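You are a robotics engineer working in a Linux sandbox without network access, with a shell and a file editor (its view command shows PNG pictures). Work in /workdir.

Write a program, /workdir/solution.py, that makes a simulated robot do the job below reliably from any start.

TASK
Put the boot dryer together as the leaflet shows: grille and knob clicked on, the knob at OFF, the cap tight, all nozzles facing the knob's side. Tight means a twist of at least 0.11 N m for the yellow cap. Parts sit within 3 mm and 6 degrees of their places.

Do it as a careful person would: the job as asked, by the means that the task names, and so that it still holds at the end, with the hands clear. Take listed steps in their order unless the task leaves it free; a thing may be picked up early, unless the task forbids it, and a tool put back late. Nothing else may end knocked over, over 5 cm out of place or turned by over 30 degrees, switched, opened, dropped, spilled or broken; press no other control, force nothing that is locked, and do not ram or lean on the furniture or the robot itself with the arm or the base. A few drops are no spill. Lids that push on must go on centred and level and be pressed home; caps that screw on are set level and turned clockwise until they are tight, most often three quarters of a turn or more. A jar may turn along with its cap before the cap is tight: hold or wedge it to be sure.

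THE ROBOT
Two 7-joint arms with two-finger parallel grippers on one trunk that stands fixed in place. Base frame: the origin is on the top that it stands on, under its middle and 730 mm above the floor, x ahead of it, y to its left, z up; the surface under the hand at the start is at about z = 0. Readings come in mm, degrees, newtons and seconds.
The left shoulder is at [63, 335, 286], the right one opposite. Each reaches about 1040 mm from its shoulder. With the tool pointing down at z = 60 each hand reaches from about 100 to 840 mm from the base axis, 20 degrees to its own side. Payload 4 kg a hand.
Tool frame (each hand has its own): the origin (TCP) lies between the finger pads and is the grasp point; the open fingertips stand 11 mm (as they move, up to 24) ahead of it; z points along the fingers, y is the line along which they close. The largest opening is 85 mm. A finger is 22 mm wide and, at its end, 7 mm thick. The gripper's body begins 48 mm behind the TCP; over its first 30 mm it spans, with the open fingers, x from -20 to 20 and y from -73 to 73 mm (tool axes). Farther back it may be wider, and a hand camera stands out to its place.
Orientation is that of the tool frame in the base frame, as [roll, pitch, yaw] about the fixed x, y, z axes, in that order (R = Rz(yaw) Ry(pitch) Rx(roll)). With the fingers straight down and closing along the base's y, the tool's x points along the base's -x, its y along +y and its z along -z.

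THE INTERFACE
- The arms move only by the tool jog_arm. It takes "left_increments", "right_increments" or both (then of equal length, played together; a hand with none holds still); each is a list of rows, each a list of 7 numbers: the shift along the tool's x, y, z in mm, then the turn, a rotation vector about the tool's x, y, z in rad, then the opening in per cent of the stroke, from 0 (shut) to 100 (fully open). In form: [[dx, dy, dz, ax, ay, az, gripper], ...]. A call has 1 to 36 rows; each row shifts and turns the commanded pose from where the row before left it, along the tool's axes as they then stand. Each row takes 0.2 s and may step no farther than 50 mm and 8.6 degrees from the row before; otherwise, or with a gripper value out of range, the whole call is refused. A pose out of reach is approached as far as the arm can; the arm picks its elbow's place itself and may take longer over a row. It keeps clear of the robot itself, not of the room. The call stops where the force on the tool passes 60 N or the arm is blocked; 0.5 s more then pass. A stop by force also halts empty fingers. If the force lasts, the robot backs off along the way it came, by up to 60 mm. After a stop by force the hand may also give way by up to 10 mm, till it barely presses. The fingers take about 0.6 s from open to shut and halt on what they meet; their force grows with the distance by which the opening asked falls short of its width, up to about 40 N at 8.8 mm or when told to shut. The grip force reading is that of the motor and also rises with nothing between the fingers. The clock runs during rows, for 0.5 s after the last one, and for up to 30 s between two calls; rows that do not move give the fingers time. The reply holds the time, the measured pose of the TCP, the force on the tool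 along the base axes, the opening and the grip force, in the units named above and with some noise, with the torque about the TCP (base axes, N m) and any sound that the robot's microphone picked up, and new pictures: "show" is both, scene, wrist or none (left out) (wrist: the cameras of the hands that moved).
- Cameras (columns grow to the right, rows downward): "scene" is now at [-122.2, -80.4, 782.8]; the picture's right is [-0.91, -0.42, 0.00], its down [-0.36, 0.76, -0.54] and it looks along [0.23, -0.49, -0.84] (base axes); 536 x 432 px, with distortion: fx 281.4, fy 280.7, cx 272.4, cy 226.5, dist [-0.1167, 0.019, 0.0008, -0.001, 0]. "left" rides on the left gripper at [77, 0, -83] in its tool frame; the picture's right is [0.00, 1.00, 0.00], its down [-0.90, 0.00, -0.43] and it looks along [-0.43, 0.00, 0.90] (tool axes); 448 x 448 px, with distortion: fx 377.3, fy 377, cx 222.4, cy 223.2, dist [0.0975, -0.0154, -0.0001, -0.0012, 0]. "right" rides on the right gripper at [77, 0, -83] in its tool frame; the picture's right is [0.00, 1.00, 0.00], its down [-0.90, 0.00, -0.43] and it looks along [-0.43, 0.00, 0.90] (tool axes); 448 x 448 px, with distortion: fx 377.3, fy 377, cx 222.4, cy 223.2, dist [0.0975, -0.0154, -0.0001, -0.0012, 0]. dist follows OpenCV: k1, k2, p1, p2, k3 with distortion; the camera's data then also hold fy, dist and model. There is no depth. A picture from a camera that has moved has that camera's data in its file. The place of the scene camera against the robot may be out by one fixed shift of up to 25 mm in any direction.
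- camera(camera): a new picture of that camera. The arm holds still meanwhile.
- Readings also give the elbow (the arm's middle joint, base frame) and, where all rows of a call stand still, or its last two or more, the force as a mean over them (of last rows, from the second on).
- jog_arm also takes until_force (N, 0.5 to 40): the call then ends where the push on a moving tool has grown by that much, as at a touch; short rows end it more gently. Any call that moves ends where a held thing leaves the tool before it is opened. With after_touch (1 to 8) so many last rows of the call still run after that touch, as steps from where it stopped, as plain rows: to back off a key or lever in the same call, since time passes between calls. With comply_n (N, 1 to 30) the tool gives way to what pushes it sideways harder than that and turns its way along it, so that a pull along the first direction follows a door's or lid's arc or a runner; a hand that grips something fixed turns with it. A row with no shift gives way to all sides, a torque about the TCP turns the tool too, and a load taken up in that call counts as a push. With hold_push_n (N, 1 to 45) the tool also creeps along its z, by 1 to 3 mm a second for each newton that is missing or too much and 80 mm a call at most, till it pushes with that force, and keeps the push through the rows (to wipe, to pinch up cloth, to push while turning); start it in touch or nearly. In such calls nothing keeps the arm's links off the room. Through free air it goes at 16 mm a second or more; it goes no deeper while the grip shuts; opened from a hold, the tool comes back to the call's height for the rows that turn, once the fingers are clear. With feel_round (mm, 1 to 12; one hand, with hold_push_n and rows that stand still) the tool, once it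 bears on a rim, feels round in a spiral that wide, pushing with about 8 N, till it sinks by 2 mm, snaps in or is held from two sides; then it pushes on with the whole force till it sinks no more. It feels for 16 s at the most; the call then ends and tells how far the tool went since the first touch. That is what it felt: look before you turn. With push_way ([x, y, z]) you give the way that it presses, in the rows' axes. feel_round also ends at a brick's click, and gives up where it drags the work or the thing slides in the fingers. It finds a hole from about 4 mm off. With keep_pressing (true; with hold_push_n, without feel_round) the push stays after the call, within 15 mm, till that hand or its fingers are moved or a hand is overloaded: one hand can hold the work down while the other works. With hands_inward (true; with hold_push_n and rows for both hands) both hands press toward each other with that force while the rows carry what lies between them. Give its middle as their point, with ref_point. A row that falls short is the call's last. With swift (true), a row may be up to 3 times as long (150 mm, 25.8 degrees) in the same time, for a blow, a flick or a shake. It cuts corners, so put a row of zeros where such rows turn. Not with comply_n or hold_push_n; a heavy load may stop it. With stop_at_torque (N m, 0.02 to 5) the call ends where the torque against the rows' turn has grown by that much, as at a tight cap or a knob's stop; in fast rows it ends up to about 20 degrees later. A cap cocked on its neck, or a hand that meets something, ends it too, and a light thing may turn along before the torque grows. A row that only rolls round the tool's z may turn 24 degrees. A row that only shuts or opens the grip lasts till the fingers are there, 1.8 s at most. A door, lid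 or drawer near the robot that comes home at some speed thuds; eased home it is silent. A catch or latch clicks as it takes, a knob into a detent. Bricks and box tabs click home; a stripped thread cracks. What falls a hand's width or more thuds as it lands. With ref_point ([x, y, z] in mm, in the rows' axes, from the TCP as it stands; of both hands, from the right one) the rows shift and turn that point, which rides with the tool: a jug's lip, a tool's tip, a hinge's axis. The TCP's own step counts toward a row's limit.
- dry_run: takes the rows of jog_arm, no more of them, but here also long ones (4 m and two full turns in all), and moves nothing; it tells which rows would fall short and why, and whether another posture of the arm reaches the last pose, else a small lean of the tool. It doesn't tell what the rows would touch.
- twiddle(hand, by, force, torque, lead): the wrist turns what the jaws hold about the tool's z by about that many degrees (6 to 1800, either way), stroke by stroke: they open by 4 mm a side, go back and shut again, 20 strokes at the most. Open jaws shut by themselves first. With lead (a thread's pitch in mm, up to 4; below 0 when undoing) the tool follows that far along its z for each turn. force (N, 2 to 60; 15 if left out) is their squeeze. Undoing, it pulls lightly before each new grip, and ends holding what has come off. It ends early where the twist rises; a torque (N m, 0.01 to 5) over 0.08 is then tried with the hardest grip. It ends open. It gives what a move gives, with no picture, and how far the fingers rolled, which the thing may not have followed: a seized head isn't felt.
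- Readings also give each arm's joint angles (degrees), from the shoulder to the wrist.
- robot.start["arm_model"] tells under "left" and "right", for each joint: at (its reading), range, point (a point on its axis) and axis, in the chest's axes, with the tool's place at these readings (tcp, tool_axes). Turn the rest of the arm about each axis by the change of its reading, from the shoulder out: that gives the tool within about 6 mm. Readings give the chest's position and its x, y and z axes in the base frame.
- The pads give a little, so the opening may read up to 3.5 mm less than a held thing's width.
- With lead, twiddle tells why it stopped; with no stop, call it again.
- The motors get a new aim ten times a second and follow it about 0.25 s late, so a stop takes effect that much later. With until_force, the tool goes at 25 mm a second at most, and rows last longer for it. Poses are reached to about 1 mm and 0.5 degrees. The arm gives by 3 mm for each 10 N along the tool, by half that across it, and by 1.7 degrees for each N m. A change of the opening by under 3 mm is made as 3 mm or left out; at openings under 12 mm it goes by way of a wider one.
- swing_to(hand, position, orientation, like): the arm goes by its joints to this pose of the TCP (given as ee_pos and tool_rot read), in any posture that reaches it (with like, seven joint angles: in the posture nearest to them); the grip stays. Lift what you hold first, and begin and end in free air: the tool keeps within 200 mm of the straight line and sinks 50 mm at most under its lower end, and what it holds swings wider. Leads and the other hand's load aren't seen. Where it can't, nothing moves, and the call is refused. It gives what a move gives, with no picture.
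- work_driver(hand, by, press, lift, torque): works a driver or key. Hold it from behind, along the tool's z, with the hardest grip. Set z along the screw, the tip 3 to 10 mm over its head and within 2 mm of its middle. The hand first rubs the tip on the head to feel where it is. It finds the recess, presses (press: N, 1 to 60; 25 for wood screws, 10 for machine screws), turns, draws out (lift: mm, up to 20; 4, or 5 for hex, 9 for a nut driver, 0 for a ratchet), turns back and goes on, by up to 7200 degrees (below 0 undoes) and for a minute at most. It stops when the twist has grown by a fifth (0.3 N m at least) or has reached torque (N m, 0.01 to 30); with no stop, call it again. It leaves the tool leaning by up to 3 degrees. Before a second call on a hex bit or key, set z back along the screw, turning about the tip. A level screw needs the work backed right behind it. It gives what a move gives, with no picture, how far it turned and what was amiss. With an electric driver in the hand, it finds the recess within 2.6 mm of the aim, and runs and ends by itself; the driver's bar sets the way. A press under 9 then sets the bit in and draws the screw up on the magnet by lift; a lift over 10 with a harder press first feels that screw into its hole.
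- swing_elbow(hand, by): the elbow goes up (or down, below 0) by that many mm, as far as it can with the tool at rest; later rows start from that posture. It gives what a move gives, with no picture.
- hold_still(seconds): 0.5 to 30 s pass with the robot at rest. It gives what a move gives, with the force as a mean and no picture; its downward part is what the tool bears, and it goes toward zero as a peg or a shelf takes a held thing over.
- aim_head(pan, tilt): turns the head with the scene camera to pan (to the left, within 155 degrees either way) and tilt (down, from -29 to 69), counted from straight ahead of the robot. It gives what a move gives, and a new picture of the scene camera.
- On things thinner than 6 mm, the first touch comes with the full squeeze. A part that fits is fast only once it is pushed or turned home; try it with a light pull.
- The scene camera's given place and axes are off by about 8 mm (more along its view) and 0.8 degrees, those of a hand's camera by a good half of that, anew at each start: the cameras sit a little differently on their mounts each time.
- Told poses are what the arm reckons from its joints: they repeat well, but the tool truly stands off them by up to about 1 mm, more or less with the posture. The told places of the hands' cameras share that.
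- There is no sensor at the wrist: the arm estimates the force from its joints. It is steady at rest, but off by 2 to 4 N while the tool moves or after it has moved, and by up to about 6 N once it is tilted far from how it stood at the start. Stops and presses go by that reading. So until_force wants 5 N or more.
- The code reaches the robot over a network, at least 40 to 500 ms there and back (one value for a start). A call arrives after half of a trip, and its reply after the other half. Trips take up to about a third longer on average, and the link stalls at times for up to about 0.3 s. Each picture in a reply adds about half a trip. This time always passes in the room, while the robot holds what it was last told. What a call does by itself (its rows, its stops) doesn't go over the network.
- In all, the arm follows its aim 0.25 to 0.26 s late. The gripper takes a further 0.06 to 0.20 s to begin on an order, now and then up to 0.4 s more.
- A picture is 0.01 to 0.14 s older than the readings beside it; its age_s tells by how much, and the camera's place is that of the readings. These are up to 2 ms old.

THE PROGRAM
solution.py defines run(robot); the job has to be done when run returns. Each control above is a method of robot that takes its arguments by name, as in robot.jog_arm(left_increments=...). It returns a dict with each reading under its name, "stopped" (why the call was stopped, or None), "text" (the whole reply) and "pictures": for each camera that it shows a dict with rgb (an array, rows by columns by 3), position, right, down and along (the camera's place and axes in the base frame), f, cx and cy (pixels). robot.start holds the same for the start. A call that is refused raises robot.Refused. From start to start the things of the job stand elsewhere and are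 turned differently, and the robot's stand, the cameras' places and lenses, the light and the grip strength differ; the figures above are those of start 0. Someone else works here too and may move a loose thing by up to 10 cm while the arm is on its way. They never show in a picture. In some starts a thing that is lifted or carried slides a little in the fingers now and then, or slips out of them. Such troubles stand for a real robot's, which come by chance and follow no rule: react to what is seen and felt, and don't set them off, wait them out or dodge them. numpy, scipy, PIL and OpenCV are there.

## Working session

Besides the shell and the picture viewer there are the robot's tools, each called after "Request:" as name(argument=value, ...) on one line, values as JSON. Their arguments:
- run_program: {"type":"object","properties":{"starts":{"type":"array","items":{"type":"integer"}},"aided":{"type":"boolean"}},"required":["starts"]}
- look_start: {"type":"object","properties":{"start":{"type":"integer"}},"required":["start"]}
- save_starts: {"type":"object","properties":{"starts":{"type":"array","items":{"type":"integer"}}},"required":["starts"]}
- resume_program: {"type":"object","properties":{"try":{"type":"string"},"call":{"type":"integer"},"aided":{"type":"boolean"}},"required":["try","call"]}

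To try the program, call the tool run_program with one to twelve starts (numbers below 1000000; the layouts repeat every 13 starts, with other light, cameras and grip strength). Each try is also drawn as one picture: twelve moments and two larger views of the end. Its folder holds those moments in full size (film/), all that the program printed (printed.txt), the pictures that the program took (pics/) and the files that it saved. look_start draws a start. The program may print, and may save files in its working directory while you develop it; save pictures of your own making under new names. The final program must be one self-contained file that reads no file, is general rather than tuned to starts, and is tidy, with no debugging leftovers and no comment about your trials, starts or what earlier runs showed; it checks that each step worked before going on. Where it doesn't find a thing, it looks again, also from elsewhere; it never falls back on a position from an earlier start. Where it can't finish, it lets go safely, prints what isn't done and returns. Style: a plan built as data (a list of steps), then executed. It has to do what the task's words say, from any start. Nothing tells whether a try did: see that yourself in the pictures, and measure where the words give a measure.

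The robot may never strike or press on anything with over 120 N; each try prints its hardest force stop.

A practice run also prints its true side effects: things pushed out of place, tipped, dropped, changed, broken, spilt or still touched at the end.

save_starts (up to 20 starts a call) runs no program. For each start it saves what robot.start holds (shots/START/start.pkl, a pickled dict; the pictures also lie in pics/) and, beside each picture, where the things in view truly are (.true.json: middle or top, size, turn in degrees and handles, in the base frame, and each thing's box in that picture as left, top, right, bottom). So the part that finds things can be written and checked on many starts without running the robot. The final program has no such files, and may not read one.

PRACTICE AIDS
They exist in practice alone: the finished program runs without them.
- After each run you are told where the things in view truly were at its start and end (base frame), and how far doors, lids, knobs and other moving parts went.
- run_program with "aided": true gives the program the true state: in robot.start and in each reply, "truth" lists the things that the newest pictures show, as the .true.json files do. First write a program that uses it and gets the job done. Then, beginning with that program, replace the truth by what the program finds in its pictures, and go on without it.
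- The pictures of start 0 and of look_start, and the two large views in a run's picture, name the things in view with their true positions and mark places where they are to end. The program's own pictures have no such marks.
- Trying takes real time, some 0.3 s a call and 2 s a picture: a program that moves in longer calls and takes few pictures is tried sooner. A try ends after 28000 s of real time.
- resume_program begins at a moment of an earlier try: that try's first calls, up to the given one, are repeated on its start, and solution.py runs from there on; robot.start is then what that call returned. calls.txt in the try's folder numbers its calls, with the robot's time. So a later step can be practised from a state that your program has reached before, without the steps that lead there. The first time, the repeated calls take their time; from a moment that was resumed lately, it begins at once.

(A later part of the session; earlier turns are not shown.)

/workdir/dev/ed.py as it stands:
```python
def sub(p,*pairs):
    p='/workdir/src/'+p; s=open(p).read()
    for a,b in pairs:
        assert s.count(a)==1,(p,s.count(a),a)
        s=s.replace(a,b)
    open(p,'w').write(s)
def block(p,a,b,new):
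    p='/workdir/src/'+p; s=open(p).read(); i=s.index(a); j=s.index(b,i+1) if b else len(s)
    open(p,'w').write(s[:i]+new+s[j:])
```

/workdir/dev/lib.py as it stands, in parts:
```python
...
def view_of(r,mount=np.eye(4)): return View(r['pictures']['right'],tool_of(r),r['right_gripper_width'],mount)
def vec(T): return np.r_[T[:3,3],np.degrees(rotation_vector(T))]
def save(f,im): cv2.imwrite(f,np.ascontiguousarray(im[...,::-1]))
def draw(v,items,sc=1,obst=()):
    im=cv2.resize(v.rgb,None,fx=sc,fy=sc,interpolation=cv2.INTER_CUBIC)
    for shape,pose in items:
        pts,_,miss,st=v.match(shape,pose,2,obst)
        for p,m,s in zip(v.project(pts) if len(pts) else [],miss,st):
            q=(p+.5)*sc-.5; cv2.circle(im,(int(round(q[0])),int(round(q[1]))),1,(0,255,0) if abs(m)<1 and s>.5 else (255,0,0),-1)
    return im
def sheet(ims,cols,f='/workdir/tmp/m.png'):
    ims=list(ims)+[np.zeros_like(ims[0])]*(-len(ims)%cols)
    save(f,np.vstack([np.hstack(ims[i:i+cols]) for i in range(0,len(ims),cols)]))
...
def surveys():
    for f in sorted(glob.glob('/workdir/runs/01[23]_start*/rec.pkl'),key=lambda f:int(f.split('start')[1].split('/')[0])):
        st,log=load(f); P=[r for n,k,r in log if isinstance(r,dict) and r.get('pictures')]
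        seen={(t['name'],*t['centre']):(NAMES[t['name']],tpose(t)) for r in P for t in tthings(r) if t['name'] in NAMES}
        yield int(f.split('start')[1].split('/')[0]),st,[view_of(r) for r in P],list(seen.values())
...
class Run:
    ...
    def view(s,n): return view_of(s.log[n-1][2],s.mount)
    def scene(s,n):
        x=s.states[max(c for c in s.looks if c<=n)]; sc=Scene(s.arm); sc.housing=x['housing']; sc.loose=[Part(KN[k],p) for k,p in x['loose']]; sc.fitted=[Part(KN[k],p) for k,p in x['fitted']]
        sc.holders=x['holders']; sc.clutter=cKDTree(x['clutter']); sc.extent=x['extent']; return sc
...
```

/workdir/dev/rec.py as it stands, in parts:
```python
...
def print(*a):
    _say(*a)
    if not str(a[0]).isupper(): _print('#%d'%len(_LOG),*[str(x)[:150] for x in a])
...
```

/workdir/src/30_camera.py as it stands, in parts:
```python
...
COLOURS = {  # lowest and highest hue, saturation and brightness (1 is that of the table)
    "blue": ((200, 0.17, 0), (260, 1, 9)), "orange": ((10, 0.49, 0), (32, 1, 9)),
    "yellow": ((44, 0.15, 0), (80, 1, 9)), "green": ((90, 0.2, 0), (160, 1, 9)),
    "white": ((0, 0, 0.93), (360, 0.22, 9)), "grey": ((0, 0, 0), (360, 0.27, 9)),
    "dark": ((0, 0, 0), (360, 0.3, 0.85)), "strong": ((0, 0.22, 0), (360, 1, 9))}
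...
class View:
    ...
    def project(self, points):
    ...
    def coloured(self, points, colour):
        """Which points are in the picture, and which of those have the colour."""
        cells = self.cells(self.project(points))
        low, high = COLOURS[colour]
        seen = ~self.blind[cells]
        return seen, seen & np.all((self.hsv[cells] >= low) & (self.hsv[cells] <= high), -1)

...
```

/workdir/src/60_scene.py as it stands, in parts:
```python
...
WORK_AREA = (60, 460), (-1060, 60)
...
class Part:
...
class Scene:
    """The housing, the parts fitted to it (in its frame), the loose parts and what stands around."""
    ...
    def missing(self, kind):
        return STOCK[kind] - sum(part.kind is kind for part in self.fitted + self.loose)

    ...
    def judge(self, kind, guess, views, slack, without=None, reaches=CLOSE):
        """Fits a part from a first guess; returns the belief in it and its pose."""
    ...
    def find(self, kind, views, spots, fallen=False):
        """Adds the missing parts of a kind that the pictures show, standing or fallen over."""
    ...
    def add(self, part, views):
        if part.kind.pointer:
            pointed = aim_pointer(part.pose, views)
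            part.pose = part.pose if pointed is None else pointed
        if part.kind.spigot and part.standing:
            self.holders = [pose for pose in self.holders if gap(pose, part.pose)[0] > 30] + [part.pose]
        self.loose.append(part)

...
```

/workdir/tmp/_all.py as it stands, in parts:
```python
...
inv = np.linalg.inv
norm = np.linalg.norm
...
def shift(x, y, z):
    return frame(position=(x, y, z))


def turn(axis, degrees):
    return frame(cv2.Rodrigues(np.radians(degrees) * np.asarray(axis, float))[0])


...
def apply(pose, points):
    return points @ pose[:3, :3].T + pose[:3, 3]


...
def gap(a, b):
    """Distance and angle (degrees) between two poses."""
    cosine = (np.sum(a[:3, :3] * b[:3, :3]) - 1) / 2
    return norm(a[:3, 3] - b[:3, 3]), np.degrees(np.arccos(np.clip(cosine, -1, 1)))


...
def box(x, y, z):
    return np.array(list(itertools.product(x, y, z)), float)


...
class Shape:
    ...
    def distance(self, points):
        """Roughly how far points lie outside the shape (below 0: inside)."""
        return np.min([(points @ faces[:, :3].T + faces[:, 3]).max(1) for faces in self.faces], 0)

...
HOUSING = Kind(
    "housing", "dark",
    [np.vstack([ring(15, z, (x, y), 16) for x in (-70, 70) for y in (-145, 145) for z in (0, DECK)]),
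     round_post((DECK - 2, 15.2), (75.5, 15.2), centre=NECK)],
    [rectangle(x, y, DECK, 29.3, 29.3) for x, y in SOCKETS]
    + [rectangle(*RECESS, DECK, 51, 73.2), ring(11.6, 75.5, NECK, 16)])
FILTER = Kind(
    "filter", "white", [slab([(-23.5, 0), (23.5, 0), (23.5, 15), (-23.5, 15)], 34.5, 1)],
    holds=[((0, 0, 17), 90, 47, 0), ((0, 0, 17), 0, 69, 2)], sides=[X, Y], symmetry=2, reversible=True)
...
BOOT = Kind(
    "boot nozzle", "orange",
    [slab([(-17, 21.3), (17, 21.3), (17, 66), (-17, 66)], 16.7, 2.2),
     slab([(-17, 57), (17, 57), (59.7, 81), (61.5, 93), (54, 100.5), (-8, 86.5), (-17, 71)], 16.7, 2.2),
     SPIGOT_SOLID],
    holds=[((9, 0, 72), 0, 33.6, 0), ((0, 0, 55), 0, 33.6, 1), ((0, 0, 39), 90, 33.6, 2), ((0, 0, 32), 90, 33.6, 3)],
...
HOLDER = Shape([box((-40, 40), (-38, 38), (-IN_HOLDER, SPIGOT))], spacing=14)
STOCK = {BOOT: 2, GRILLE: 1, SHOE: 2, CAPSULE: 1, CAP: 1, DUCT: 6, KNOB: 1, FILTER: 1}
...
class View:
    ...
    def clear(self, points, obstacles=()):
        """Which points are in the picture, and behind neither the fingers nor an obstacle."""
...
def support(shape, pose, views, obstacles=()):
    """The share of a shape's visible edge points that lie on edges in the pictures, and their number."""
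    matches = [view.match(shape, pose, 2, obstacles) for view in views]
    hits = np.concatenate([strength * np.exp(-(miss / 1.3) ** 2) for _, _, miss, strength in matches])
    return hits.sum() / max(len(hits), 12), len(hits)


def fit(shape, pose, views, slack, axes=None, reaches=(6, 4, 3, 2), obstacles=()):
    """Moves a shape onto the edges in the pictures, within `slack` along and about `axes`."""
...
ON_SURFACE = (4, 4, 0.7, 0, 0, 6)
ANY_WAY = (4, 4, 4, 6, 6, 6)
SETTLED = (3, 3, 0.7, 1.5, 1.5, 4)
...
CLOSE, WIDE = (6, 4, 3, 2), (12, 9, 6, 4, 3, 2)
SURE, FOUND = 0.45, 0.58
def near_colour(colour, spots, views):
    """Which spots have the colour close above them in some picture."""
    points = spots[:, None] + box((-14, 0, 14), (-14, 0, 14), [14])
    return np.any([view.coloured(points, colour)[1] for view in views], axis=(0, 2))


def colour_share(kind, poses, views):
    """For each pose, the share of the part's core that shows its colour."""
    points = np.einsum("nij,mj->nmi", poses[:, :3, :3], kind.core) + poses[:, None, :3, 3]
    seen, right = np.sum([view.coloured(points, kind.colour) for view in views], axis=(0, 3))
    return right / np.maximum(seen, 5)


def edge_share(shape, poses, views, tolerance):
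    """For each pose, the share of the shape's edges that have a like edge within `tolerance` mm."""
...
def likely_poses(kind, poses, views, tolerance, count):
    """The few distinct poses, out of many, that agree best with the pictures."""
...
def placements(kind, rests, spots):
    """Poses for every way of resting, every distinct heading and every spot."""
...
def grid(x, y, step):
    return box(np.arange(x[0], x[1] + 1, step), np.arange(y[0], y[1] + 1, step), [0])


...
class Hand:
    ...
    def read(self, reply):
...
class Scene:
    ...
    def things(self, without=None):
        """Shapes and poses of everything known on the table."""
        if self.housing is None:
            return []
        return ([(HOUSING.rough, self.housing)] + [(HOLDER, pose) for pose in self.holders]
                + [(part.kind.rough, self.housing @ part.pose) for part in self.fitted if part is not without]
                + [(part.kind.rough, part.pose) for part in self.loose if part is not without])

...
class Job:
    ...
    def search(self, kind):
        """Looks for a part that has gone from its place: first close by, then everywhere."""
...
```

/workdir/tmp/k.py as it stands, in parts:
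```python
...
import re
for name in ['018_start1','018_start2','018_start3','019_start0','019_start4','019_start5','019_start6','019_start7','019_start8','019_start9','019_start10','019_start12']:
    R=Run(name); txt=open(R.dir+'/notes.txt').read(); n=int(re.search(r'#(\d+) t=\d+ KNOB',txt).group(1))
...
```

View /workdir/tmp/m.png

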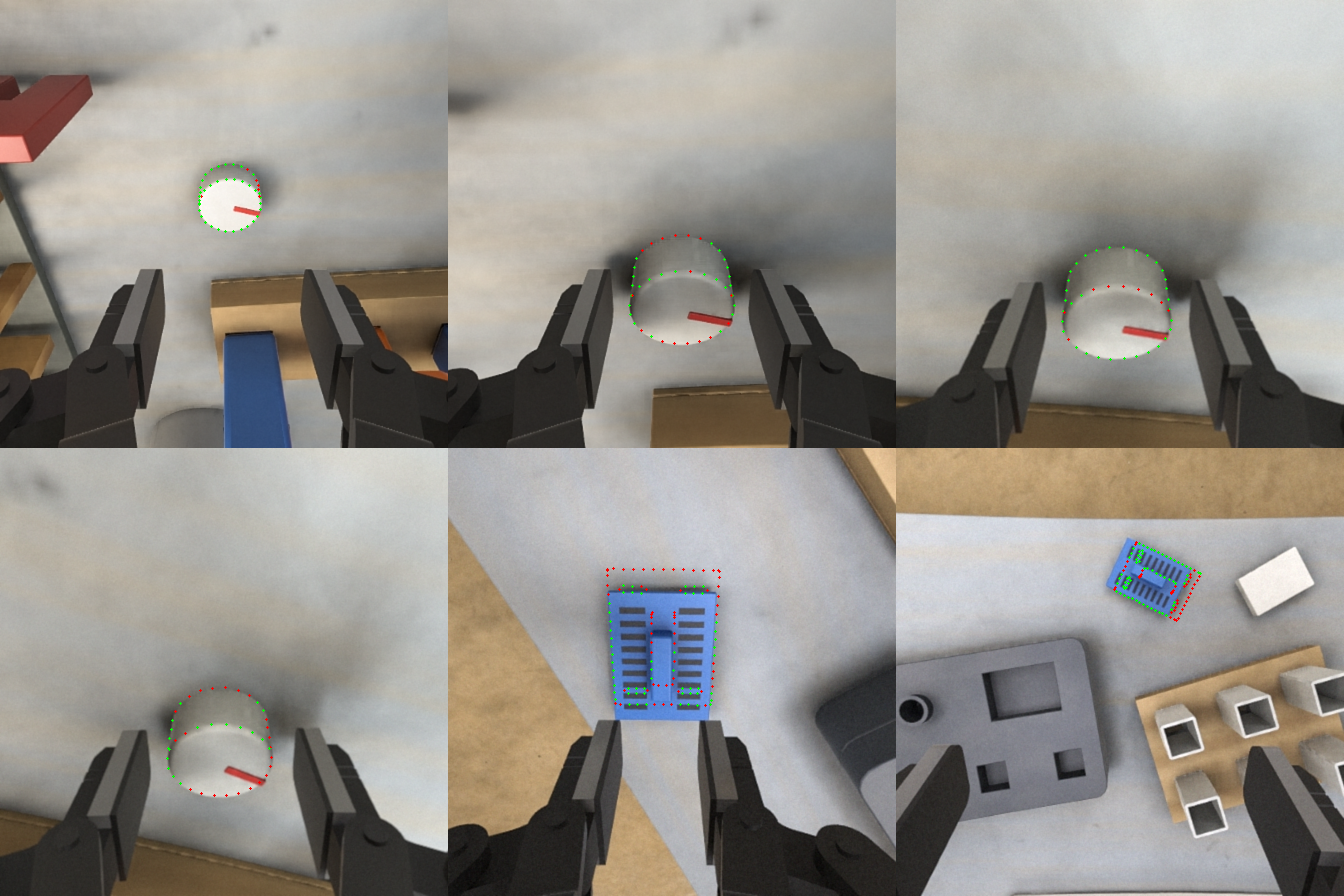

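```bash
cd /workdir; cat > dev/margins.py <<'E'
import re,glob,sys,collections,numpy as np
D=collections.defaultdict(list)
for f in sorted(sum([glob.glob('/workdir/runs/%s_*/notes.txt'%a) for a in sys.argv[1:]],[])):
    run=f.split('/')[-2].replace('_start','/'); kind=None; nl=0
    for l in open(f):
        n=l.split()[0]
        m=re.search(r'> pick (\w+)',l)
        if m: kind=m.group(1); nl=0
        m=re.search(r'found (\w+).*\] ([\d.]+)',l)
        if m: D['found',m.group(1)].append((float(m.group(2)),run+n))
        m=re.search(r'locate (\w+) ([\d.]+)',l)
        if m: D['locate%d'%min(nl,1),kind].append((float(m.group(2)),run+n)); nl+=1
        m=re.search(r'load (\w+).*->([\d.]+)',l)
        if m: D['load',m.group(1)].append((float(m.group(2)),run+n))
        m=re.search(r'SEATED (\w+)[a-z ]* ([\d.]+) \[(.*)\] ([\d.]+)',l)
        if m:
            D['seated',m.group(1)].append((float(m.group(2)),run+n)); D['seat-off',m.group(1)].append((-round(float(np.linalg.norm([float(x) for x in m.group(3).split()])),1),run+n))
for k in sorted(D):
    v=sorted(D[k]); print('%-9s %-8s n=%3d med %.2f'%(*k,len(v),v[len(v)//2][0]),' '.join('%.2f@%s'%x for x in v[:2]))
E
python3 dev/margins.py 018 019 020; cat tmp/a.py
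```

```text
found     boot     n= 46 med 0.85 0.75@019/10#24 0.76@019/8#26
found     cap      n= 23 med 0.90 0.80@019/10#24 0.84@019/8#26
found     capsule  n= 24 med 0.90 0.82@019/11#24 0.84@020/37#24
found     duct     n=138 med 0.92 0.82@018/1#26 0.82@019/8#26
found     filter   n= 23 med 0.81 0.64@020/33#26 0.67@019/7#26
found     grille   n= 23 med 0.86 0.61@020/30#24 0.81@020/29#37
found     knob     n= 32 med 0.86 0.75@020/26#164 0.77@019/12#26
found     shoe     n= 46 med 0.87 0.77@019/8#26 0.79@019/10#24
load      boot     n= 90 med 0.75 0.50@020/29#400 0.58@020/29#404
load      cap      n= 46 med 0.90 0.80@019/10#118 0.83@020/33#129
load      capsule  n= 46 med 0.93 0.72@020/35#118 0.84@019/7#99
load      duct     n=252 med 0.83 0.56@019/10#343 0.56@019/10#347
load      filter   n= 46 med 0.97 0.84@018/3#44 0.86@020/29#52
load      grille   n= 47 med 0.81 0.69@020/27#67 0.72@019/8#82
load      knob     n= 44 med 0.80 0.64@020/27#149 0.69@019/12#157
load      shoe     n= 84 med 0.89 0.74@018/1#285 0.77@018/2#300
locate0   boot     n= 42 med 0.79 0.73@018/1#374 0.73@019/7#395
locate0   cap      n= 23 med 0.91 0.87@020/30#106 0.88@019/4#106
locate0   capsule  n= 24 med 0.86 0.79@019/7#84 0.80@019/10#82
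locate0   duct     n=126 med 0.92 0.79@019/10#247 0.80@020/26#218
locate0   filter   n= 23 med 0.94 0.82@020/26#31 0.91@019/8#41
locate0   grille   n= 24 med 0.83 0.77@019/8#67 0.79@019/0#55
locate0   knob     n= 31 med 0.87 0.71@019/10#142 0.74@018/1#140
locate0   shoe     n= 42 med 0.84 0.73@018/2#312 0.74@019/7#294
locate1   boot     n= 42 med 0.69 0.58@019/6#372 0.61@019/10#392
locate1   cap      n= 23 med 0.74 0.70@020/35#133 0.71@018/1#110
locate1   capsule  n= 24 med 0.87 0.81@019/7#90 0.84@020/36#86
locate1   duct     n=126 med 0.86 0.75@019/9#182 0.76@019/7#378
locate1   filter   n= 23 med 0.89 0.80@020/27#34 0.82@020/26#37
locate1   grille   n= 23 med 0.84 0.62@019/8#73 0.77@019/11#55
locate1   knob     n= 31 med 0.58 0.10@020/33#276 0.11@019/7#154
locate1   shoe     n= 42 med 0.85 0.78@019/8#321 0.79@019/7#320
seat-off  boot     n= 42 med -1.60 -3.50@020/37#432 -2.90@019/10#408
seat-off  cap      n= 45 med -1.30 -3.10@019/7#134 -3.00@019/8#141
seat-off  capsule  n= 23 med -0.70 -1.40@019/12#105 -1.40@020/26#110
seat-off  duct     n=126 med -1.20 -2.60@019/7#393 -2.50@019/10#382
seat-off  filter   n= 23 med -1.00 -2.00@020/33#53 -1.90@020/29#63
seat-off  grille   n= 23 med -1.20 -2.70@020/31#77 -2.00@019/6#72
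seat-off  knob     n= 21 med -1.60 -2.50@018/1#164 -2.40@020/29#182
seat-off  shoe     n= 45 med -1.90 -3.90@019/7#337 -3.80@019/0#323
seated    boot     n= 42 med 0.88 0.78@018/1#398 0.78@020/26#422
seated    cap      n= 45 med 0.93 0.87@019/10#140 0.89@019/12#142
seated    capsule  n= 23 med 0.94 0.80@020/26#110 0.81@018/2#110
seated    duct     n=126 med 0.94 0.80@019/10#354 0.82@019/8#361
seated    filter   n= 23 med 0.88 0.48@018/1#51 0.57@020/30#51
seated    grille   n= 23 med 0.89 0.53@018/3#83 0.79@020/33#82
seated    knob     n= 21 med 0.91 0.85@018/3#174 0.86@018/2#176
seated    shoe     n= 45 med 0.91 0.78@019/7#337 0.79@019/0#323
exec(open('/workdir/dev/lib.py').read())
import time
out={}
for s,st,V,seen in surveys():
    if s%2!=int(sys.argv[1]): continue
    t=time.process_time()
    sc=Scene(Arm(st,'right'))
    Ht=[p for k,p in seen if k is HOUSING][0]
    ok=sc.find_housing(V[:5],grid(*WORK_AREA,15)); H=sc.housing
    e0=vec(inv(Ht)@H)
    CV=[V[i] for i in(1,2,5,6,7)]; H,M=calibrate(CV,H,np.eye(4)); H,M=calibrate(CV,H,M)
    for v in V: v.remount(M)
    sc.housing=H
    print(s,'H',ok,e0[[0,1,2,5]],vec(inv(Ht)@H)[[0,1,2,5]],'t %.1f'%(time.process_time()-t))
    line=''
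    for k,n in STOCK.items():
        t=time.process_time()
        sc.find(k,V[:5],grid(*WORK_AREA,5))
        P=[p for p in sc.loose if p.kind is k]
        err=np.max([min((gap(p.pose,q@a) for kk,q in seen if kk is k for a in k.alike),key=sum) for p in P] or [(0,0)],0)
        b=min([sc.judge(k,p.pose,V[:5],ON_SURFACE,p)[0] for p in P] or [0])
        t=time.process_time()-t
        # next best
        STOCK[k]+=1; F=FOUND; FOUND=0.05; hs=list(sc.holders); m=len(sc.loose); sc.find(k,V[:5],grid(*WORK_AREA,5)); nb=0
        for p in sc.loose[m:]: nb=max(nb,sc.judge(k,p.pose,V[:5],ON_SURFACE,p)[0])
        sc.loose=sc.loose[:m]; sc.holders=hs; STOCK[k]-=1; FOUND=F
        line+=' %s%s %.2f/%.2f e%.1f,%.0f (%.0fs)'%(k.name[:4],'!MISS'*(len(P)<n),b,nb,*err,t)
    sc.note_surroundings(V[:5])
    print('   ',line,sc.clutter.n,flush=True)
    out[s]=(H,M,[(p.kind.name,p.pose) for p in sc.loose],sc.holders,sc.clutter.data,sc.extent)
pickle.dump(out,open('/workdir/tmp/scenes%s.pkl'%sys.argv[1],'wb'))
```

```bash
cd /workdir; cat > tmp/e.py <<'E'
exec(open('/workdir/dev/ed.py').read())
block('30_camera.py','    def coloured(','    def edge_maps','''    def coloured(self, points, colour):
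        """Which points are in the picture, and which of those have the colour; the hand shades what is near it."""
        cells = self.cells(self.project(points))
        low, high = COLOURS[colour]
        hsv, seen = self.hsv[cells], ~self.blind[cells]
        light = np.clip(norm(points - self.tool[:3, 3], axis=-1) / 220, 0.4, 1)
        bright = hsv[..., 2] >= low[2] * light
        return seen, seen & bright & np.all(hsv[..., :2] >= low[:2], -1) & np.all(hsv <= high, -1)

''')
block('60_scene.py','    def locate(','        if score < SURE:','''    def refine(self, kind, guess, views, slack, without=None):
        """Like judge, but where the fit is poor, places close by are tried as well."""
        score, pose = self.judge(kind, guess, views, slack, without, WIDE)
        if score < 0.75:
            spot = apply(guess, kind.shape.centre) * (1, 1, 0)
            nearby = placements(kind, [shift(*-spot) @ guess], spot + grid((-24, 24), (-24, 24), 3))
            others = [self.judge(kind, other, views, slack, without)
                      for other in likely_poses(kind, nearby, views, 2.5, 16)]
            return max(others + [(score, pose)], key=lambda entry: entry[0] + 0.08 * (entry[1] is pose))
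        return score, pose

    def locate(self, part, views):
        """Refines a loose part's pose from close by; tells whether it is still there."""
        kind = part.kind
        score, pose = self.refine(kind, part.pose, views, ON_SURFACE if part.standing else SETTLED, part)
''')
block('60_scene.py','        found = []\n','    def add(','''        found, wanted = [], self.missing(kind)
        for pose in likely_poses(kind, placements(kind, rests, spots), views, 4, 4 * wanted + 12 * fallen + 4):
            score, pose = self.judge(kind, pose, views, ON_SURFACE)
            if fallen:
                free_score, free_pose = self.judge(kind, pose, views, ANY_WAY)
                score, pose = (free_score, free_pose) if free_score > score + 0.06 else (score, pose)
            found.append((score, pose))
        for score, pose in sorted(found, key=lambda entry: -entry[0]):
            core = apply(pose, kind.core)
            if score > SURE and self.missing(kind) > 0 and all(
                    other.kind.rough.distance(apply(inv(other.pose), core)).min() > 2 for other in self.loose):
                if score < 0.75:
                    score, pose = self.refine(kind, pose, views, ON_SURFACE)
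                if score > FOUND:
                    self.add(Part(kind, pose), views)

''')
E
python3 tmp/e.py; cat > tmp/f.py <<'E'
exec(open('/workdir/dev/lib.py').read())
import time
T={s%13:seen for s,st,V,seen in surveys()}
dirs=sorted(d for a in ('018','019','020') for d in glob.glob('/workdir/runs/%s_*'%a) if os.path.exists(d+'/rec.pkl'))
for i,d in enumerate(dirs):
    if i%2!=int(sys.argv[1]): continue
    R=Run(d.split('/')[-1]); s=int(d.split('start')[1]); seen=T[s%13]
    n=min(c for c in R.looks if R.states[c]['loose']); V=[R.view(c) for c in R.looks if R.states[c]['housing'] is None]
    sc=Scene(R.arm); sc.housing=R.states[n]['housing']; line=''
    for k,n in STOCK.items():
        sc.find(k,V,grid(*WORK_AREA,5))
        P=[p for p in sc.loose if p.kind is k]
        err=np.max([min((gap(p.pose,q@a) for kk,q in seen if kk is k for a in k.alike),key=sum) for p in P] or [(0,0)],0)
        b=min([sc.judge(k,p.pose,V,ON_SURFACE,p)[0] for p in P] or [0])
        STOCK[k]+=1; F=FOUND; FOUND=0.05; hs=list(sc.holders); m=len(sc.loose); sc.find(k,V,grid(*WORK_AREA,5)); nb=0
        for p in sc.loose[m:]: nb=max(nb,sc.judge(k,p.pose,V,ON_SURFACE,p)[0])
        sc.loose=sc.loose[:m]; sc.holders=hs; STOCK[k]-=1; FOUND=F
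        if len(P)<n or b<.75 or nb>.45 or err[0]>4 or err[1]>4: line+=' %s%s %.2f/%.2f e%.1f,%.0f'%(k.name[:4],'!MISS'*(len(P)<n),b,nb,*err)
    print(s,len(V),line,flush=True)
E
cat dev/par.sh; time dev/par.sh tmp/f.py
```

```text
#!/bin/bash
# runs a script twice (arg 0 / 1) in parallel
export OMP_NUM_THREADS=1 OPENBLAS_NUM_THREADS=1
python3 $1 0 $2 > /workdir/tmp/o0.txt 2>&1 & sleep 0.7; python3 $1 1 $2 > /workdir/tmp/o1.txt 2>&1; wait; cat /workdir/tmp/o0.txt /workdir/tmp/o1.txt
1 6  caps 0.87/0.00 e1.2,4 cap 0.90/0.00 e1.2,5 filt 0.77/0.50 e1.1,0
3 6  boot 0.78/0.45 e0.9,1 caps 0.97/0.00 e0.6,7 cap 0.88/0.00 e0.4,6 duct 0.88/0.49 e0.8,1
10 6  boot 0.75/0.00 e1.3,0 gril 0.84/0.47 e1.3,0 caps 0.87/0.00 e0.7,6 duct 0.83/0.48 e1.2,1
12 6  gril 0.85/0.48 e1.2,0 duct 0.87/0.54 e1.0,1 filt 0.69/0.00 e1.7,0
5 6  boot 0.77/0.58 e1.7,1 gril 0.86/0.49 e1.1,0 cap 0.88/0.00 e1.0,4 duct 0.92/0.56 e0.9,1 filt 0.84/0.55 e1.1,1
7 6  gril 0.85/0.50 e1.1,0 filt 0.67/0.44 e1.5,1
9 6  duct 0.86/0.54 e1.9,1
27 6  caps 0.89/0.00 e1.4,4 cap 0.89/0.00 e0.9,5 filt 0.81/0.50 e1.9,0
30 6  boot 0.87/0.55 e1.7,1 gril 0.86/0.50 e2.1,0 caps 0.91/0.00 e2.3,4 duct 0.88/0.63 e2.1,0
32 6  boot 0.78/0.56 e1.2,0 caps 0.91/0.00 e1.4,6 duct 0.90/0.53 e1.0,1
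35 6  gril 0.87/0.48 e1.5,0 caps 0.94/0.00 e1.2,4 duct 0.86/0.53 e1.0,0
37 6  cap 0.85/0.00 e0.5,6
2 6  boot!MISS 0.91/0.52 e1.3,1 cap 0.92/0.00 e0.8,6 duct 0.90/0.53 e0.8,0 filt 0.72/0.00 e1.2,0
0 6  gril 0.86/0.51 e1.3,0 cap 0.95/0.00 e1.2,4 duct 0.92/0.51 e1.0,0 filt 0.76/0.49 e1.5,1
11 6  cap 0.88/0.00 e0.8,6
4 6  gril 0.84/0.51 e2.3,0 caps 0.89/0.00 e2.0,4 duct 0.85/0.55 e1.4,1
6 6  gril 0.87/0.46 e1.0,0 caps 0.91/0.00 e0.6,6 duct 0.93/0.51 e1.2,1 filt 0.83/0.73 e1.1,0
8 6  caps 0.87/0.00 e0.7,7 duct 0.82/0.46 e1.2,1 filt 0.73/0.00 e2.2,0
26 6  gril 0.85/0.49 e1.4,0 cap 0.90/0.00 e1.3,4 duct 0.87/0.52 e1.1,1 filt 0.77/0.47 e1.5,1
29 12  caps 0.90/0.00 e1.2,7 cap 0.88/0.00 e0.6,6
31 6  gril 0.88/0.50 e0.6,0 cap 0.87/0.00 e0.6,4 duct 0.90/0.51 e0.8,2
33 6  gril 0.85/0.55 e1.5,0 filt 0.64/0.47 e0.9,0
36 6  caps 0.90/0.00 e0.4,6 duct 0.90/0.51 e0.9,1
real	4m12.209s
user	8m16.321s
sys	0m1.079s
```

```bash
cd /workdir; head -30 runs/018_start2/notes.txt | cut -c1-110 | sed -n '5,30p'; cat > tmp/t.py <<'E'
exec(open('/workdir/dev/lib.py').read())
ims=[]
def setup(name):
    R=Run(name); n=min(c for c in R.looks if R.states[c]['loose']); V=[R.view(c) for c in R.looks if R.states[c]['housing'] is None]
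    sc=Scene(R.arm); sc.housing=R.states[n]['housing']; return R,V,sc,R.scene(n)
R,V,sc,S=setup('018_start2')
sp=grid(*WORK_AREA,5); sp=sp[near_colour('orange',sp,V)]
for p in likely_poses(BOOT,placements(BOOT,[BOOT.upright],sp),V,4,12): print(vec(p),'%.2f'%sc.judge(BOOT,p,V,ON_SURFACE)[0])
ims+=[draw(v,[(BOOT.shape,p.pose) for p in S.loose if p.kind is BOOT]) for v in V[4:6]]
R,V,sc,S=setup('019_start6'); sc.loose=S.loose; sc.holders=S.holders; STOCK[FILTER]=2; sc.find(FILTER,V,grid(*WORK_AREA,5)); p=sc.loose[-1]; print(vec(p.pose),[support(FILTER.shape,p.pose,[v],sc.things(p)) for v in V])
ims+=[draw(max(V,key=lambda v:support(FILTER.shape,p.pose,[v],sc.things(p))[1]),[(FILTER.shape,p.pose)])]
R=Run('020_start29'); V=[view_of(R.log[c-1][2]) for c in R.looks[:6]]; H=R.states[R.looks[-1]]['housing']; print(vec(R.mount),vec(H))
for pose in likely_poses(HOUSING, placements(HOUSING, [np.eye(4)], grid(*WORK_AREA,15)), V, 10, 8):
    q=fit(HOUSING.shape, pose, V, (15, 15, 5, 0, 0, 6), reaches=(10, 8, 6, 4, 3)); print(vec(pose)[[0,1,5]],vec(q)[[0,1,2,5]],support(HOUSING.shape,q,V))
ims+=[draw(v,[(HOUSING.shape,H)]) for v in V[1:4]]
sheet(ims,3)
E
python3 tmp/t.py
```

```text
#22 t=57 > unwind 
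#26 t=66 > carry_out find the parts
#26 t=66    found boot nozzle [204.2, -358.8, 6.3, -0.0, -0.0, 7.8] 0.91
#26 t=66    found grille [377.8, -775.3, 0.7, -0.0, 0.0, 174.7] 0.87
#26 t=66    found shoe nozzle [194.7, -291.2, 4.9, -0.0, -0.0, 8.0] 0.85
#26 t=66    found shoe nozzle [177.3, -156.8, 5.7, -0.0, 0.0, 6.0] 0.85
#26 t=66    found capsule [422.0, -453.0, 0.5, -0.0, -0.0, -4.2] 0.91
#26 t=66    found cap [331.8, -324.7, 0.1, 0.0, -0.0, -0.0] 0.92
#26 t=66    found duct [285.5, -938.9, 5.4, -0.0, -0.0, 17.4] 0.94
#26 t=66    found duct [209.1, -962.1, 5.9, -0.0, -0.0, 16.6] 0.94
#26 t=66    found duct [167.1, -824.2, 5.3, -0.0, 0.0, 106.6] 0.93
#26 t=66    found duct [243.7, -801.1, 5.6, -0.0, 0.0, 16.9] 0.92
#26 t=66    found duct [188.0, -893.3, 5.8, -0.0, -0.0, 16.9] 0.90
#26 t=66    found duct [264.6, -870.0, 5.4, -0.0, -0.0, 17.3] 0.90
#26 t=66    found knob [364.8, -199.8, -0.3, -0.0, -0.0, 78.2] 0.85
#26 t=66    found filter [378.0, -870.7, -0.9, 0.0, -0.0, -5.7] 0.72
#26 t=66 > survey   
#38 t=100    found boot nozzle [186.6, -224.0, 6.2, 0.0, -0.0, 7.4] 0.88
#38 t=100 > carry_out lay the filter in the recess
#38 t=100 > pick filter filter
#40 t=113    locate True 0.94 [378.0, -870.0, -1.9, -0.0, -0.0, -5.8] d [1.3 0. ]
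#43 t=118    locate True 0.85 [378.3, -870.0, -0.9, 0.0, -0.0, -5.8] d [1. 0.]
#45 t=122 > put  
#50 t=130    load filter 0.55->0.97 [0.3, -0.4, -0.1, 0.3, -0.1, 0.2]
#50 t=130    housing [-0.0, 0.5, -0.2, -0.0, 0.0, 0.0]
#54 t=136    load filter 0.95->0.97 [-0.0, 0.0, 0.1, 0.0, -0.0, 0.0]
[ 205. -360.    6.    0.    0.   10.] 0.91
[ 180. -225.    6.    0.    0.   10.] 0.50
[ 200. -360.    6.    0.    0.   20.] 0.51
[ 205. -350.    6.    0.    0.    0.] 0.46
[165.  50.   6.   0.   0.  90.] 0.35
[160.  50.   6.   0.   0. 100.] 0.44
[ 205. -360.    6.    0.    0.  -10.] 0.42
[170.  25.   6.   0.   0.  70.] 0.44
[165.  55.   6.   0.   0.  80.] 0.44
[170.  45.   6.   0.   0.  70.] 0.43
[ 180. -210.    6.    0.    0.  -10.] 0.35
[100.  55.   6.   0.   0.  90.] 0.35
[   60.79 -1024.74    26.15     0.      -0.      90.02] [(np.float64(0.72750381527187), 20), (np.float64(0.0), 0), (np.float64(0.0), 0), (np.float64(0.0), 0), (np.float64(0.0), 0), (np.float64(0.0), 0)]
[ 0.06  5.82 -9.35 -0.04 -0.17  0.29] [ 213.28 -600.35   -0.13    0.     -0.    -14.78]
[ 225. -610.  -12.] [ 221.2  -601.92   -5.06  -14.21] (np.float64(0.4271689049127647), 1079)
[ 225. -595.  -24.] [ 218.59 -594.7   -10.59  -24.34] (np.float64(0.2261160945453907), 1108)
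[ 210. -625.  162.] [ 210.75 -624.24  -13.54  165.38] (np.float64(0.3075929789986623), 1074)
[ 225. -610.    0.] [ 223.61 -609.96   -7.19   -0.56] (np.float64(0.17509757873955717), 1111)
[ 195. -700.  168.] [ 191.52 -698.77  -12.9   165.42] (np.float64(0.27408812268382476), 1109)
[  120. -1015.     6.] [  119.37 -1015.57     1.16     2.79] (np.float64(0.20211496028812728), 424)
[255.  50.  78.] [254.15  50.08  -0.2   78.21] (np.float64(0.19382305829646104), 484)
[ 210. -955.   12.] [ 206.11 -956.5     0.03   12.37] (np.float64(0.1982013797583664), 712)
```

View /workdir/tmp/m.png

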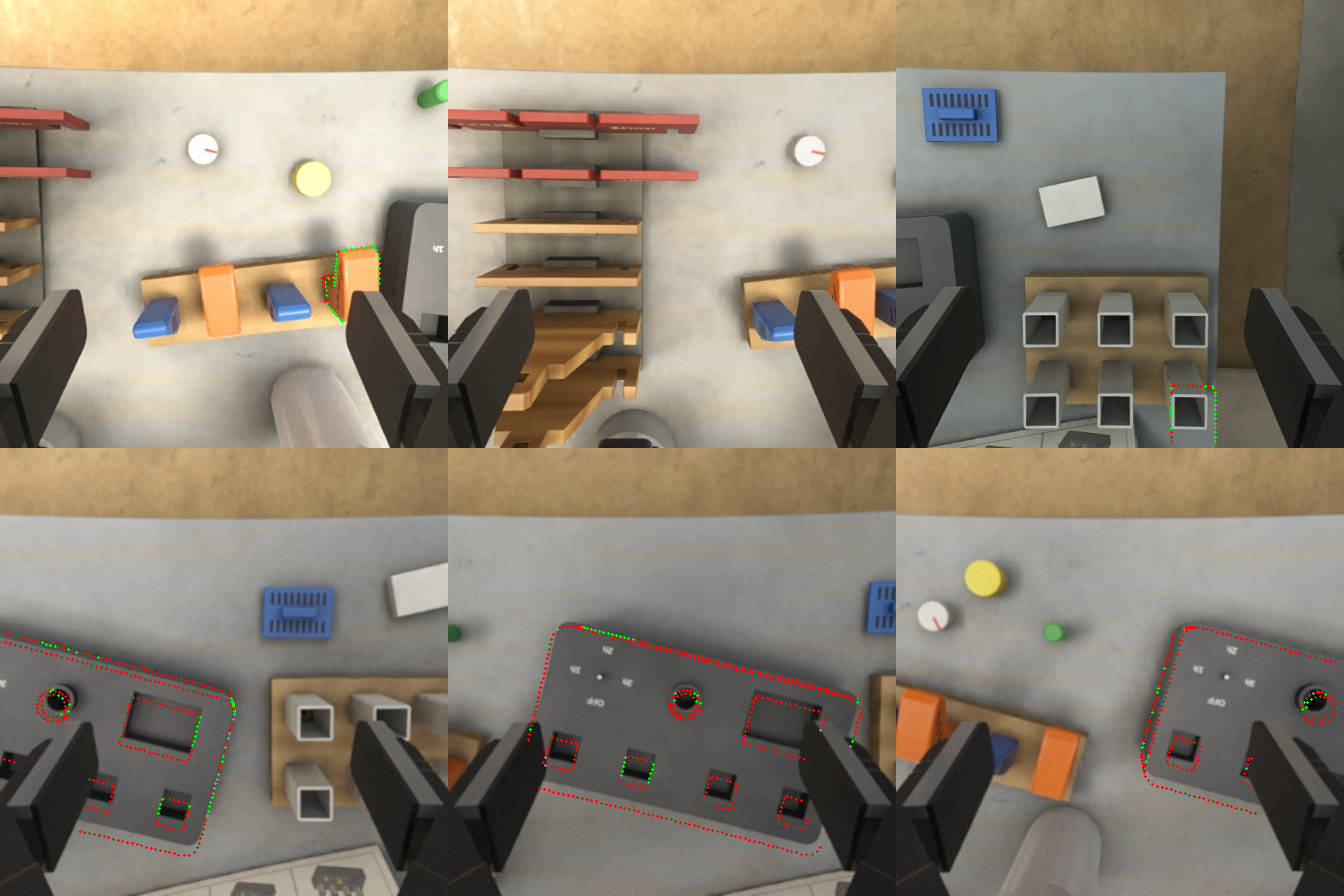

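```bash
cd /workdir; cat > tmp/t.py <<'E'
exec(open('/workdir/dev/lib.py').read())
def setup(name):
    R=Run(name); n=min(c for c in R.looks if R.states[c]['loose']); V=[R.view(c) for c in R.looks if R.states[c]['housing'] is None]
    sc=Scene(R.arm); sc.housing=R.states[n]['housing']; return R,V,sc,R.scene(n)
R,V,sc,S=setup('018_start2')
true=shift(186.6,-224,6)@turn(Z,7.4); print(sc.judge(BOOT,true,V,ON_SURFACE)[0])
s,g=sc.judge(BOOT,shift(180,-225,6)@turn(Z,10),V,ON_SURFACE); print(s,vec(g)); s,g2=sc.judge(BOOT,g,V,ON_SURFACE,None,WIDE); print(s,vec(g2))
spot=apply(g,BOOT.shape.centre)*(1,1,0)
for p in likely_poses(BOOT,placements(BOOT,[shift(*-spot)@g],spot+grid((-24,24),(-24,24),3)),V,2.5,16):
    s,q=sc.judge(BOOT,p,V,ON_SURFACE); print(vec(p),'%.2f'%s,vec(q),edge_share(BOOT.rough,p[None],V,2.5))
print(edge_share(BOOT.rough,true[None],V,2.5),colour_share(BOOT,true[None],V),colour_share(BOOT,g[None],V))
for v in V: print(v.hsv[v.cells(v.project(apply(true,BOOT.core)))].T, v.coloured(apply(true,BOOT.core),'orange'))
E
python3 tmp/t.py | grep -v "^ *\[*\[.*\] (array" | head -40
```

```text
0.5622002281723484
0.49550928682589657 [ 176.93 -225.      4.65    0.      0.      6.93]
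0.5124335821957459 [ 176.65 -224.96    4.19   -0.      0.      6.71]
[ 173.93 -225.      4.65    0.      0.      6.93] 0.52 [ 175.67 -225.13    4.05   -0.      0.      6.74] [0.43]
[ 179.8  -218.14    4.65    0.      0.     -3.07] 0.56 [ 186.3  -224.01    5.98   -0.      0.      7.29] [0.37]
[ 186.73 -231.78    4.65   -0.      0.     16.93] 0.56 [ 186.31 -224.06    5.99   -0.      0.      7.36] [0.38]
[ 186.34 -205.31    4.65    0.      0.    -13.07] 0.26 [ 186.22 -212.41    5.01    0.      0.     -6.04] [0.32]
[ 180.73 -222.78    4.65   -0.      0.     16.93] 0.36 [ 185.78 -223.57    4.8     0.      0.     14.32] [0.35]
[ 213.48 -195.12    4.65    0.      0.    -73.07] 0.30 [ 213.38 -193.39    4.33    0.      0.    -70.72] [0.31]
[ 217.94 -219.65    4.65    0.     -0.   -173.07] 0.27 [ 215.67 -218.86    4.3     0.      0.   -170.47] [0.37]
[ 215.12 -200.19    4.65    0.      0.    -93.07] 0.31 [ 216.2  -198.9     4.74    0.      0.    -94.53] [0.31]
[ 220.26 -197.32    4.65    0.      0.    -83.07] 0.32 [ 219.53 -197.84    5.03   -0.     -0.    -78.07] [0.3]
[ 212.9  -196.56    4.65    0.      0.    -63.07] 0.38 [ 210.99 -198.34    5.27    0.      0.    -61.54] [0.31]
[ 222.61 -235.33    4.65   -0.      0.     96.93] 0.29 [ 221.39 -233.27    3.59   -0.      0.     93.48] [0.32]
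[ 212.75 -241.46    4.65   -0.      0.     86.93] 0.18 [ 213.51 -243.28    4.4    -0.      0.     88.9 ] [0.33]
[ 221.75 -241.46    4.65   -0.      0.     86.93] 0.18 [ 222.26 -242.54    4.86   -0.      0.     88.18] [0.32]
[ 221.75 -232.46    4.65   -0.      0.     86.93] 0.33 [ 222.95 -233.71    4.54    0.      0.     86.28] [0.3]
[0.61] [0.4] [0.9]
[[226.65 226.65 242.97 232.67 241.16 232.99 226.63 243.48]
 [  0.03   0.03   0.04   0.05   0.04   0.05   0.03   0.04]
[[357.12 357.12 266.8   23.53 356.17  26.58 165.67 299.07]
 [  0.01   0.01   0.02   0.02   0.01   0.03   0.     0.01]
[[27.05 26.73 24.8  22.09 21.69 26.66 25.99 25.71]
 [ 0.76  0.76  0.79  0.59  0.71  0.43  0.77  0.78]
[[31.75 31.75 20.11 24.76 23.   15.64 31.   29.37]
 [ 0.07  0.07  0.08  0.1   0.78  0.05  0.06  0.06]
[[30.63 30.64 30.36 30.7  30.79 30.21 30.63 30.37]
 [ 0.48  0.48  0.48  0.5   0.45  0.5   0.48  0.48]
[[ 14.21  15.63  21.77 358.65  27.1    8.25  15.92  21.77]
 [  0.2    0.18   0.04   0.18   0.52   0.14   0.13   0.04]
```

```bash
cd /workdir; cat > tmp/t.py <<'E'
exec(open('/workdir/dev/lib.py').read())
import collections
dirs=sorted(d for a in ('018','019','020') for d in glob.glob('/workdir/runs/%s_*'%a) if os.path.exists(d+'/rec.pkl'))
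D=collections.defaultdict(list); sh=collections.defaultdict(list)
for d in dirs:
    R=Run(d.split('/')[-1]); n=[c for c in R.looks if len(R.states[c]['loose'])==15][0]; S=R.scene(n)
    V=[R.view(c) for c in R.looks if R.states[c]['housing'] is None]
    for p in S.loose:
        sh[p.kind.name].append((round(float(colour_share(p.kind,p.pose[None],V)[0]),2),d[-2:]))
        for v in V:
            pts=apply(p.pose,p.kind.core); ok=v.clear(pts,S.things(p)); D[p.kind.name]+=list(v.hsv[v.cells(v.project(pts))][ok])
    for h in S.holders:
        for v in V:
            pts=apply(h,box((-30,30),(-28,28),[20])); ok=v.clear(pts,[t for t in S.things() if t[0] is not HOLDER]); D['wood']+=list(v.hsv[v.cells(v.project(pts))][ok])
    for v in V[-1:]:
        px=v.hsv[130:440:6,10:200:6].reshape(-1,3); D['boards']+=list(px[(px[:,0]>15)&(px[:,0]<45)&(px[:,1]>.3)])
pickle.dump(dict(D),open('tmp/cols.pkl','wb'))
for k in sh: print(k,sorted(sh[k])[:4])
im=np.full((500,1000,3),255,np.uint8)
for k,c in (('wood',(0,160,0)),('boards',(0,0,255)),('boot nozzle',(255,0,0))):
    a=np.array(D[k]); a=a[np.random.permutation(len(a))[:2500]]
    for h,s,v in a:
        cv2.circle(im,(int(np.clip((h-10)*12,0,499)),int(499-s*499)),1,c,-1); cv2.circle(im,(500+int(np.clip(v*250,0,499)),int(499-s*499)),1,c,-1)
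for h in (20,30,40): cv2.line(im,((h-10)*12,0),((h-10)*12,499),(0,0,0))
for s in (.4,.5): cv2.line(im,(0,int(499-s*499)),(999,int(499-s*499)),(0,0,0))
cv2.line(im,(750,0),(750,499),(0,0,0))
save('tmp/m.png',im)
E
python3 tmp/t.py
```

```text
boot nozzle [(0.4, 't2'), (0.73, '30'), (0.79, '30'), (0.88, 't2')]
grille [(1.0, '10'), (1.0, '11'), (1.0, '12'), (1.0, '26')]
shoe nozzle [(0.95, 't3'), (0.95, 't6'), (0.96, '11'), (0.96, '37')]
capsule [(1.0, '10'), (1.0, '11'), (1.0, '12'), (1.0, '26')]
cap [(0.88, 't2'), (1.0, '10'), (1.0, '11'), (1.0, '12')]
duct [(0.88, '10'), (0.88, 't0'), (0.88, 't0'), (0.88, 't2')]
knob [(0.92, 't3'), (0.94, 't1'), (0.95, '29'), (0.95, '32')]
filter [(1.0, '10'), (1.0, '11'), (1.0, '12'), (1.0, '26')]
```

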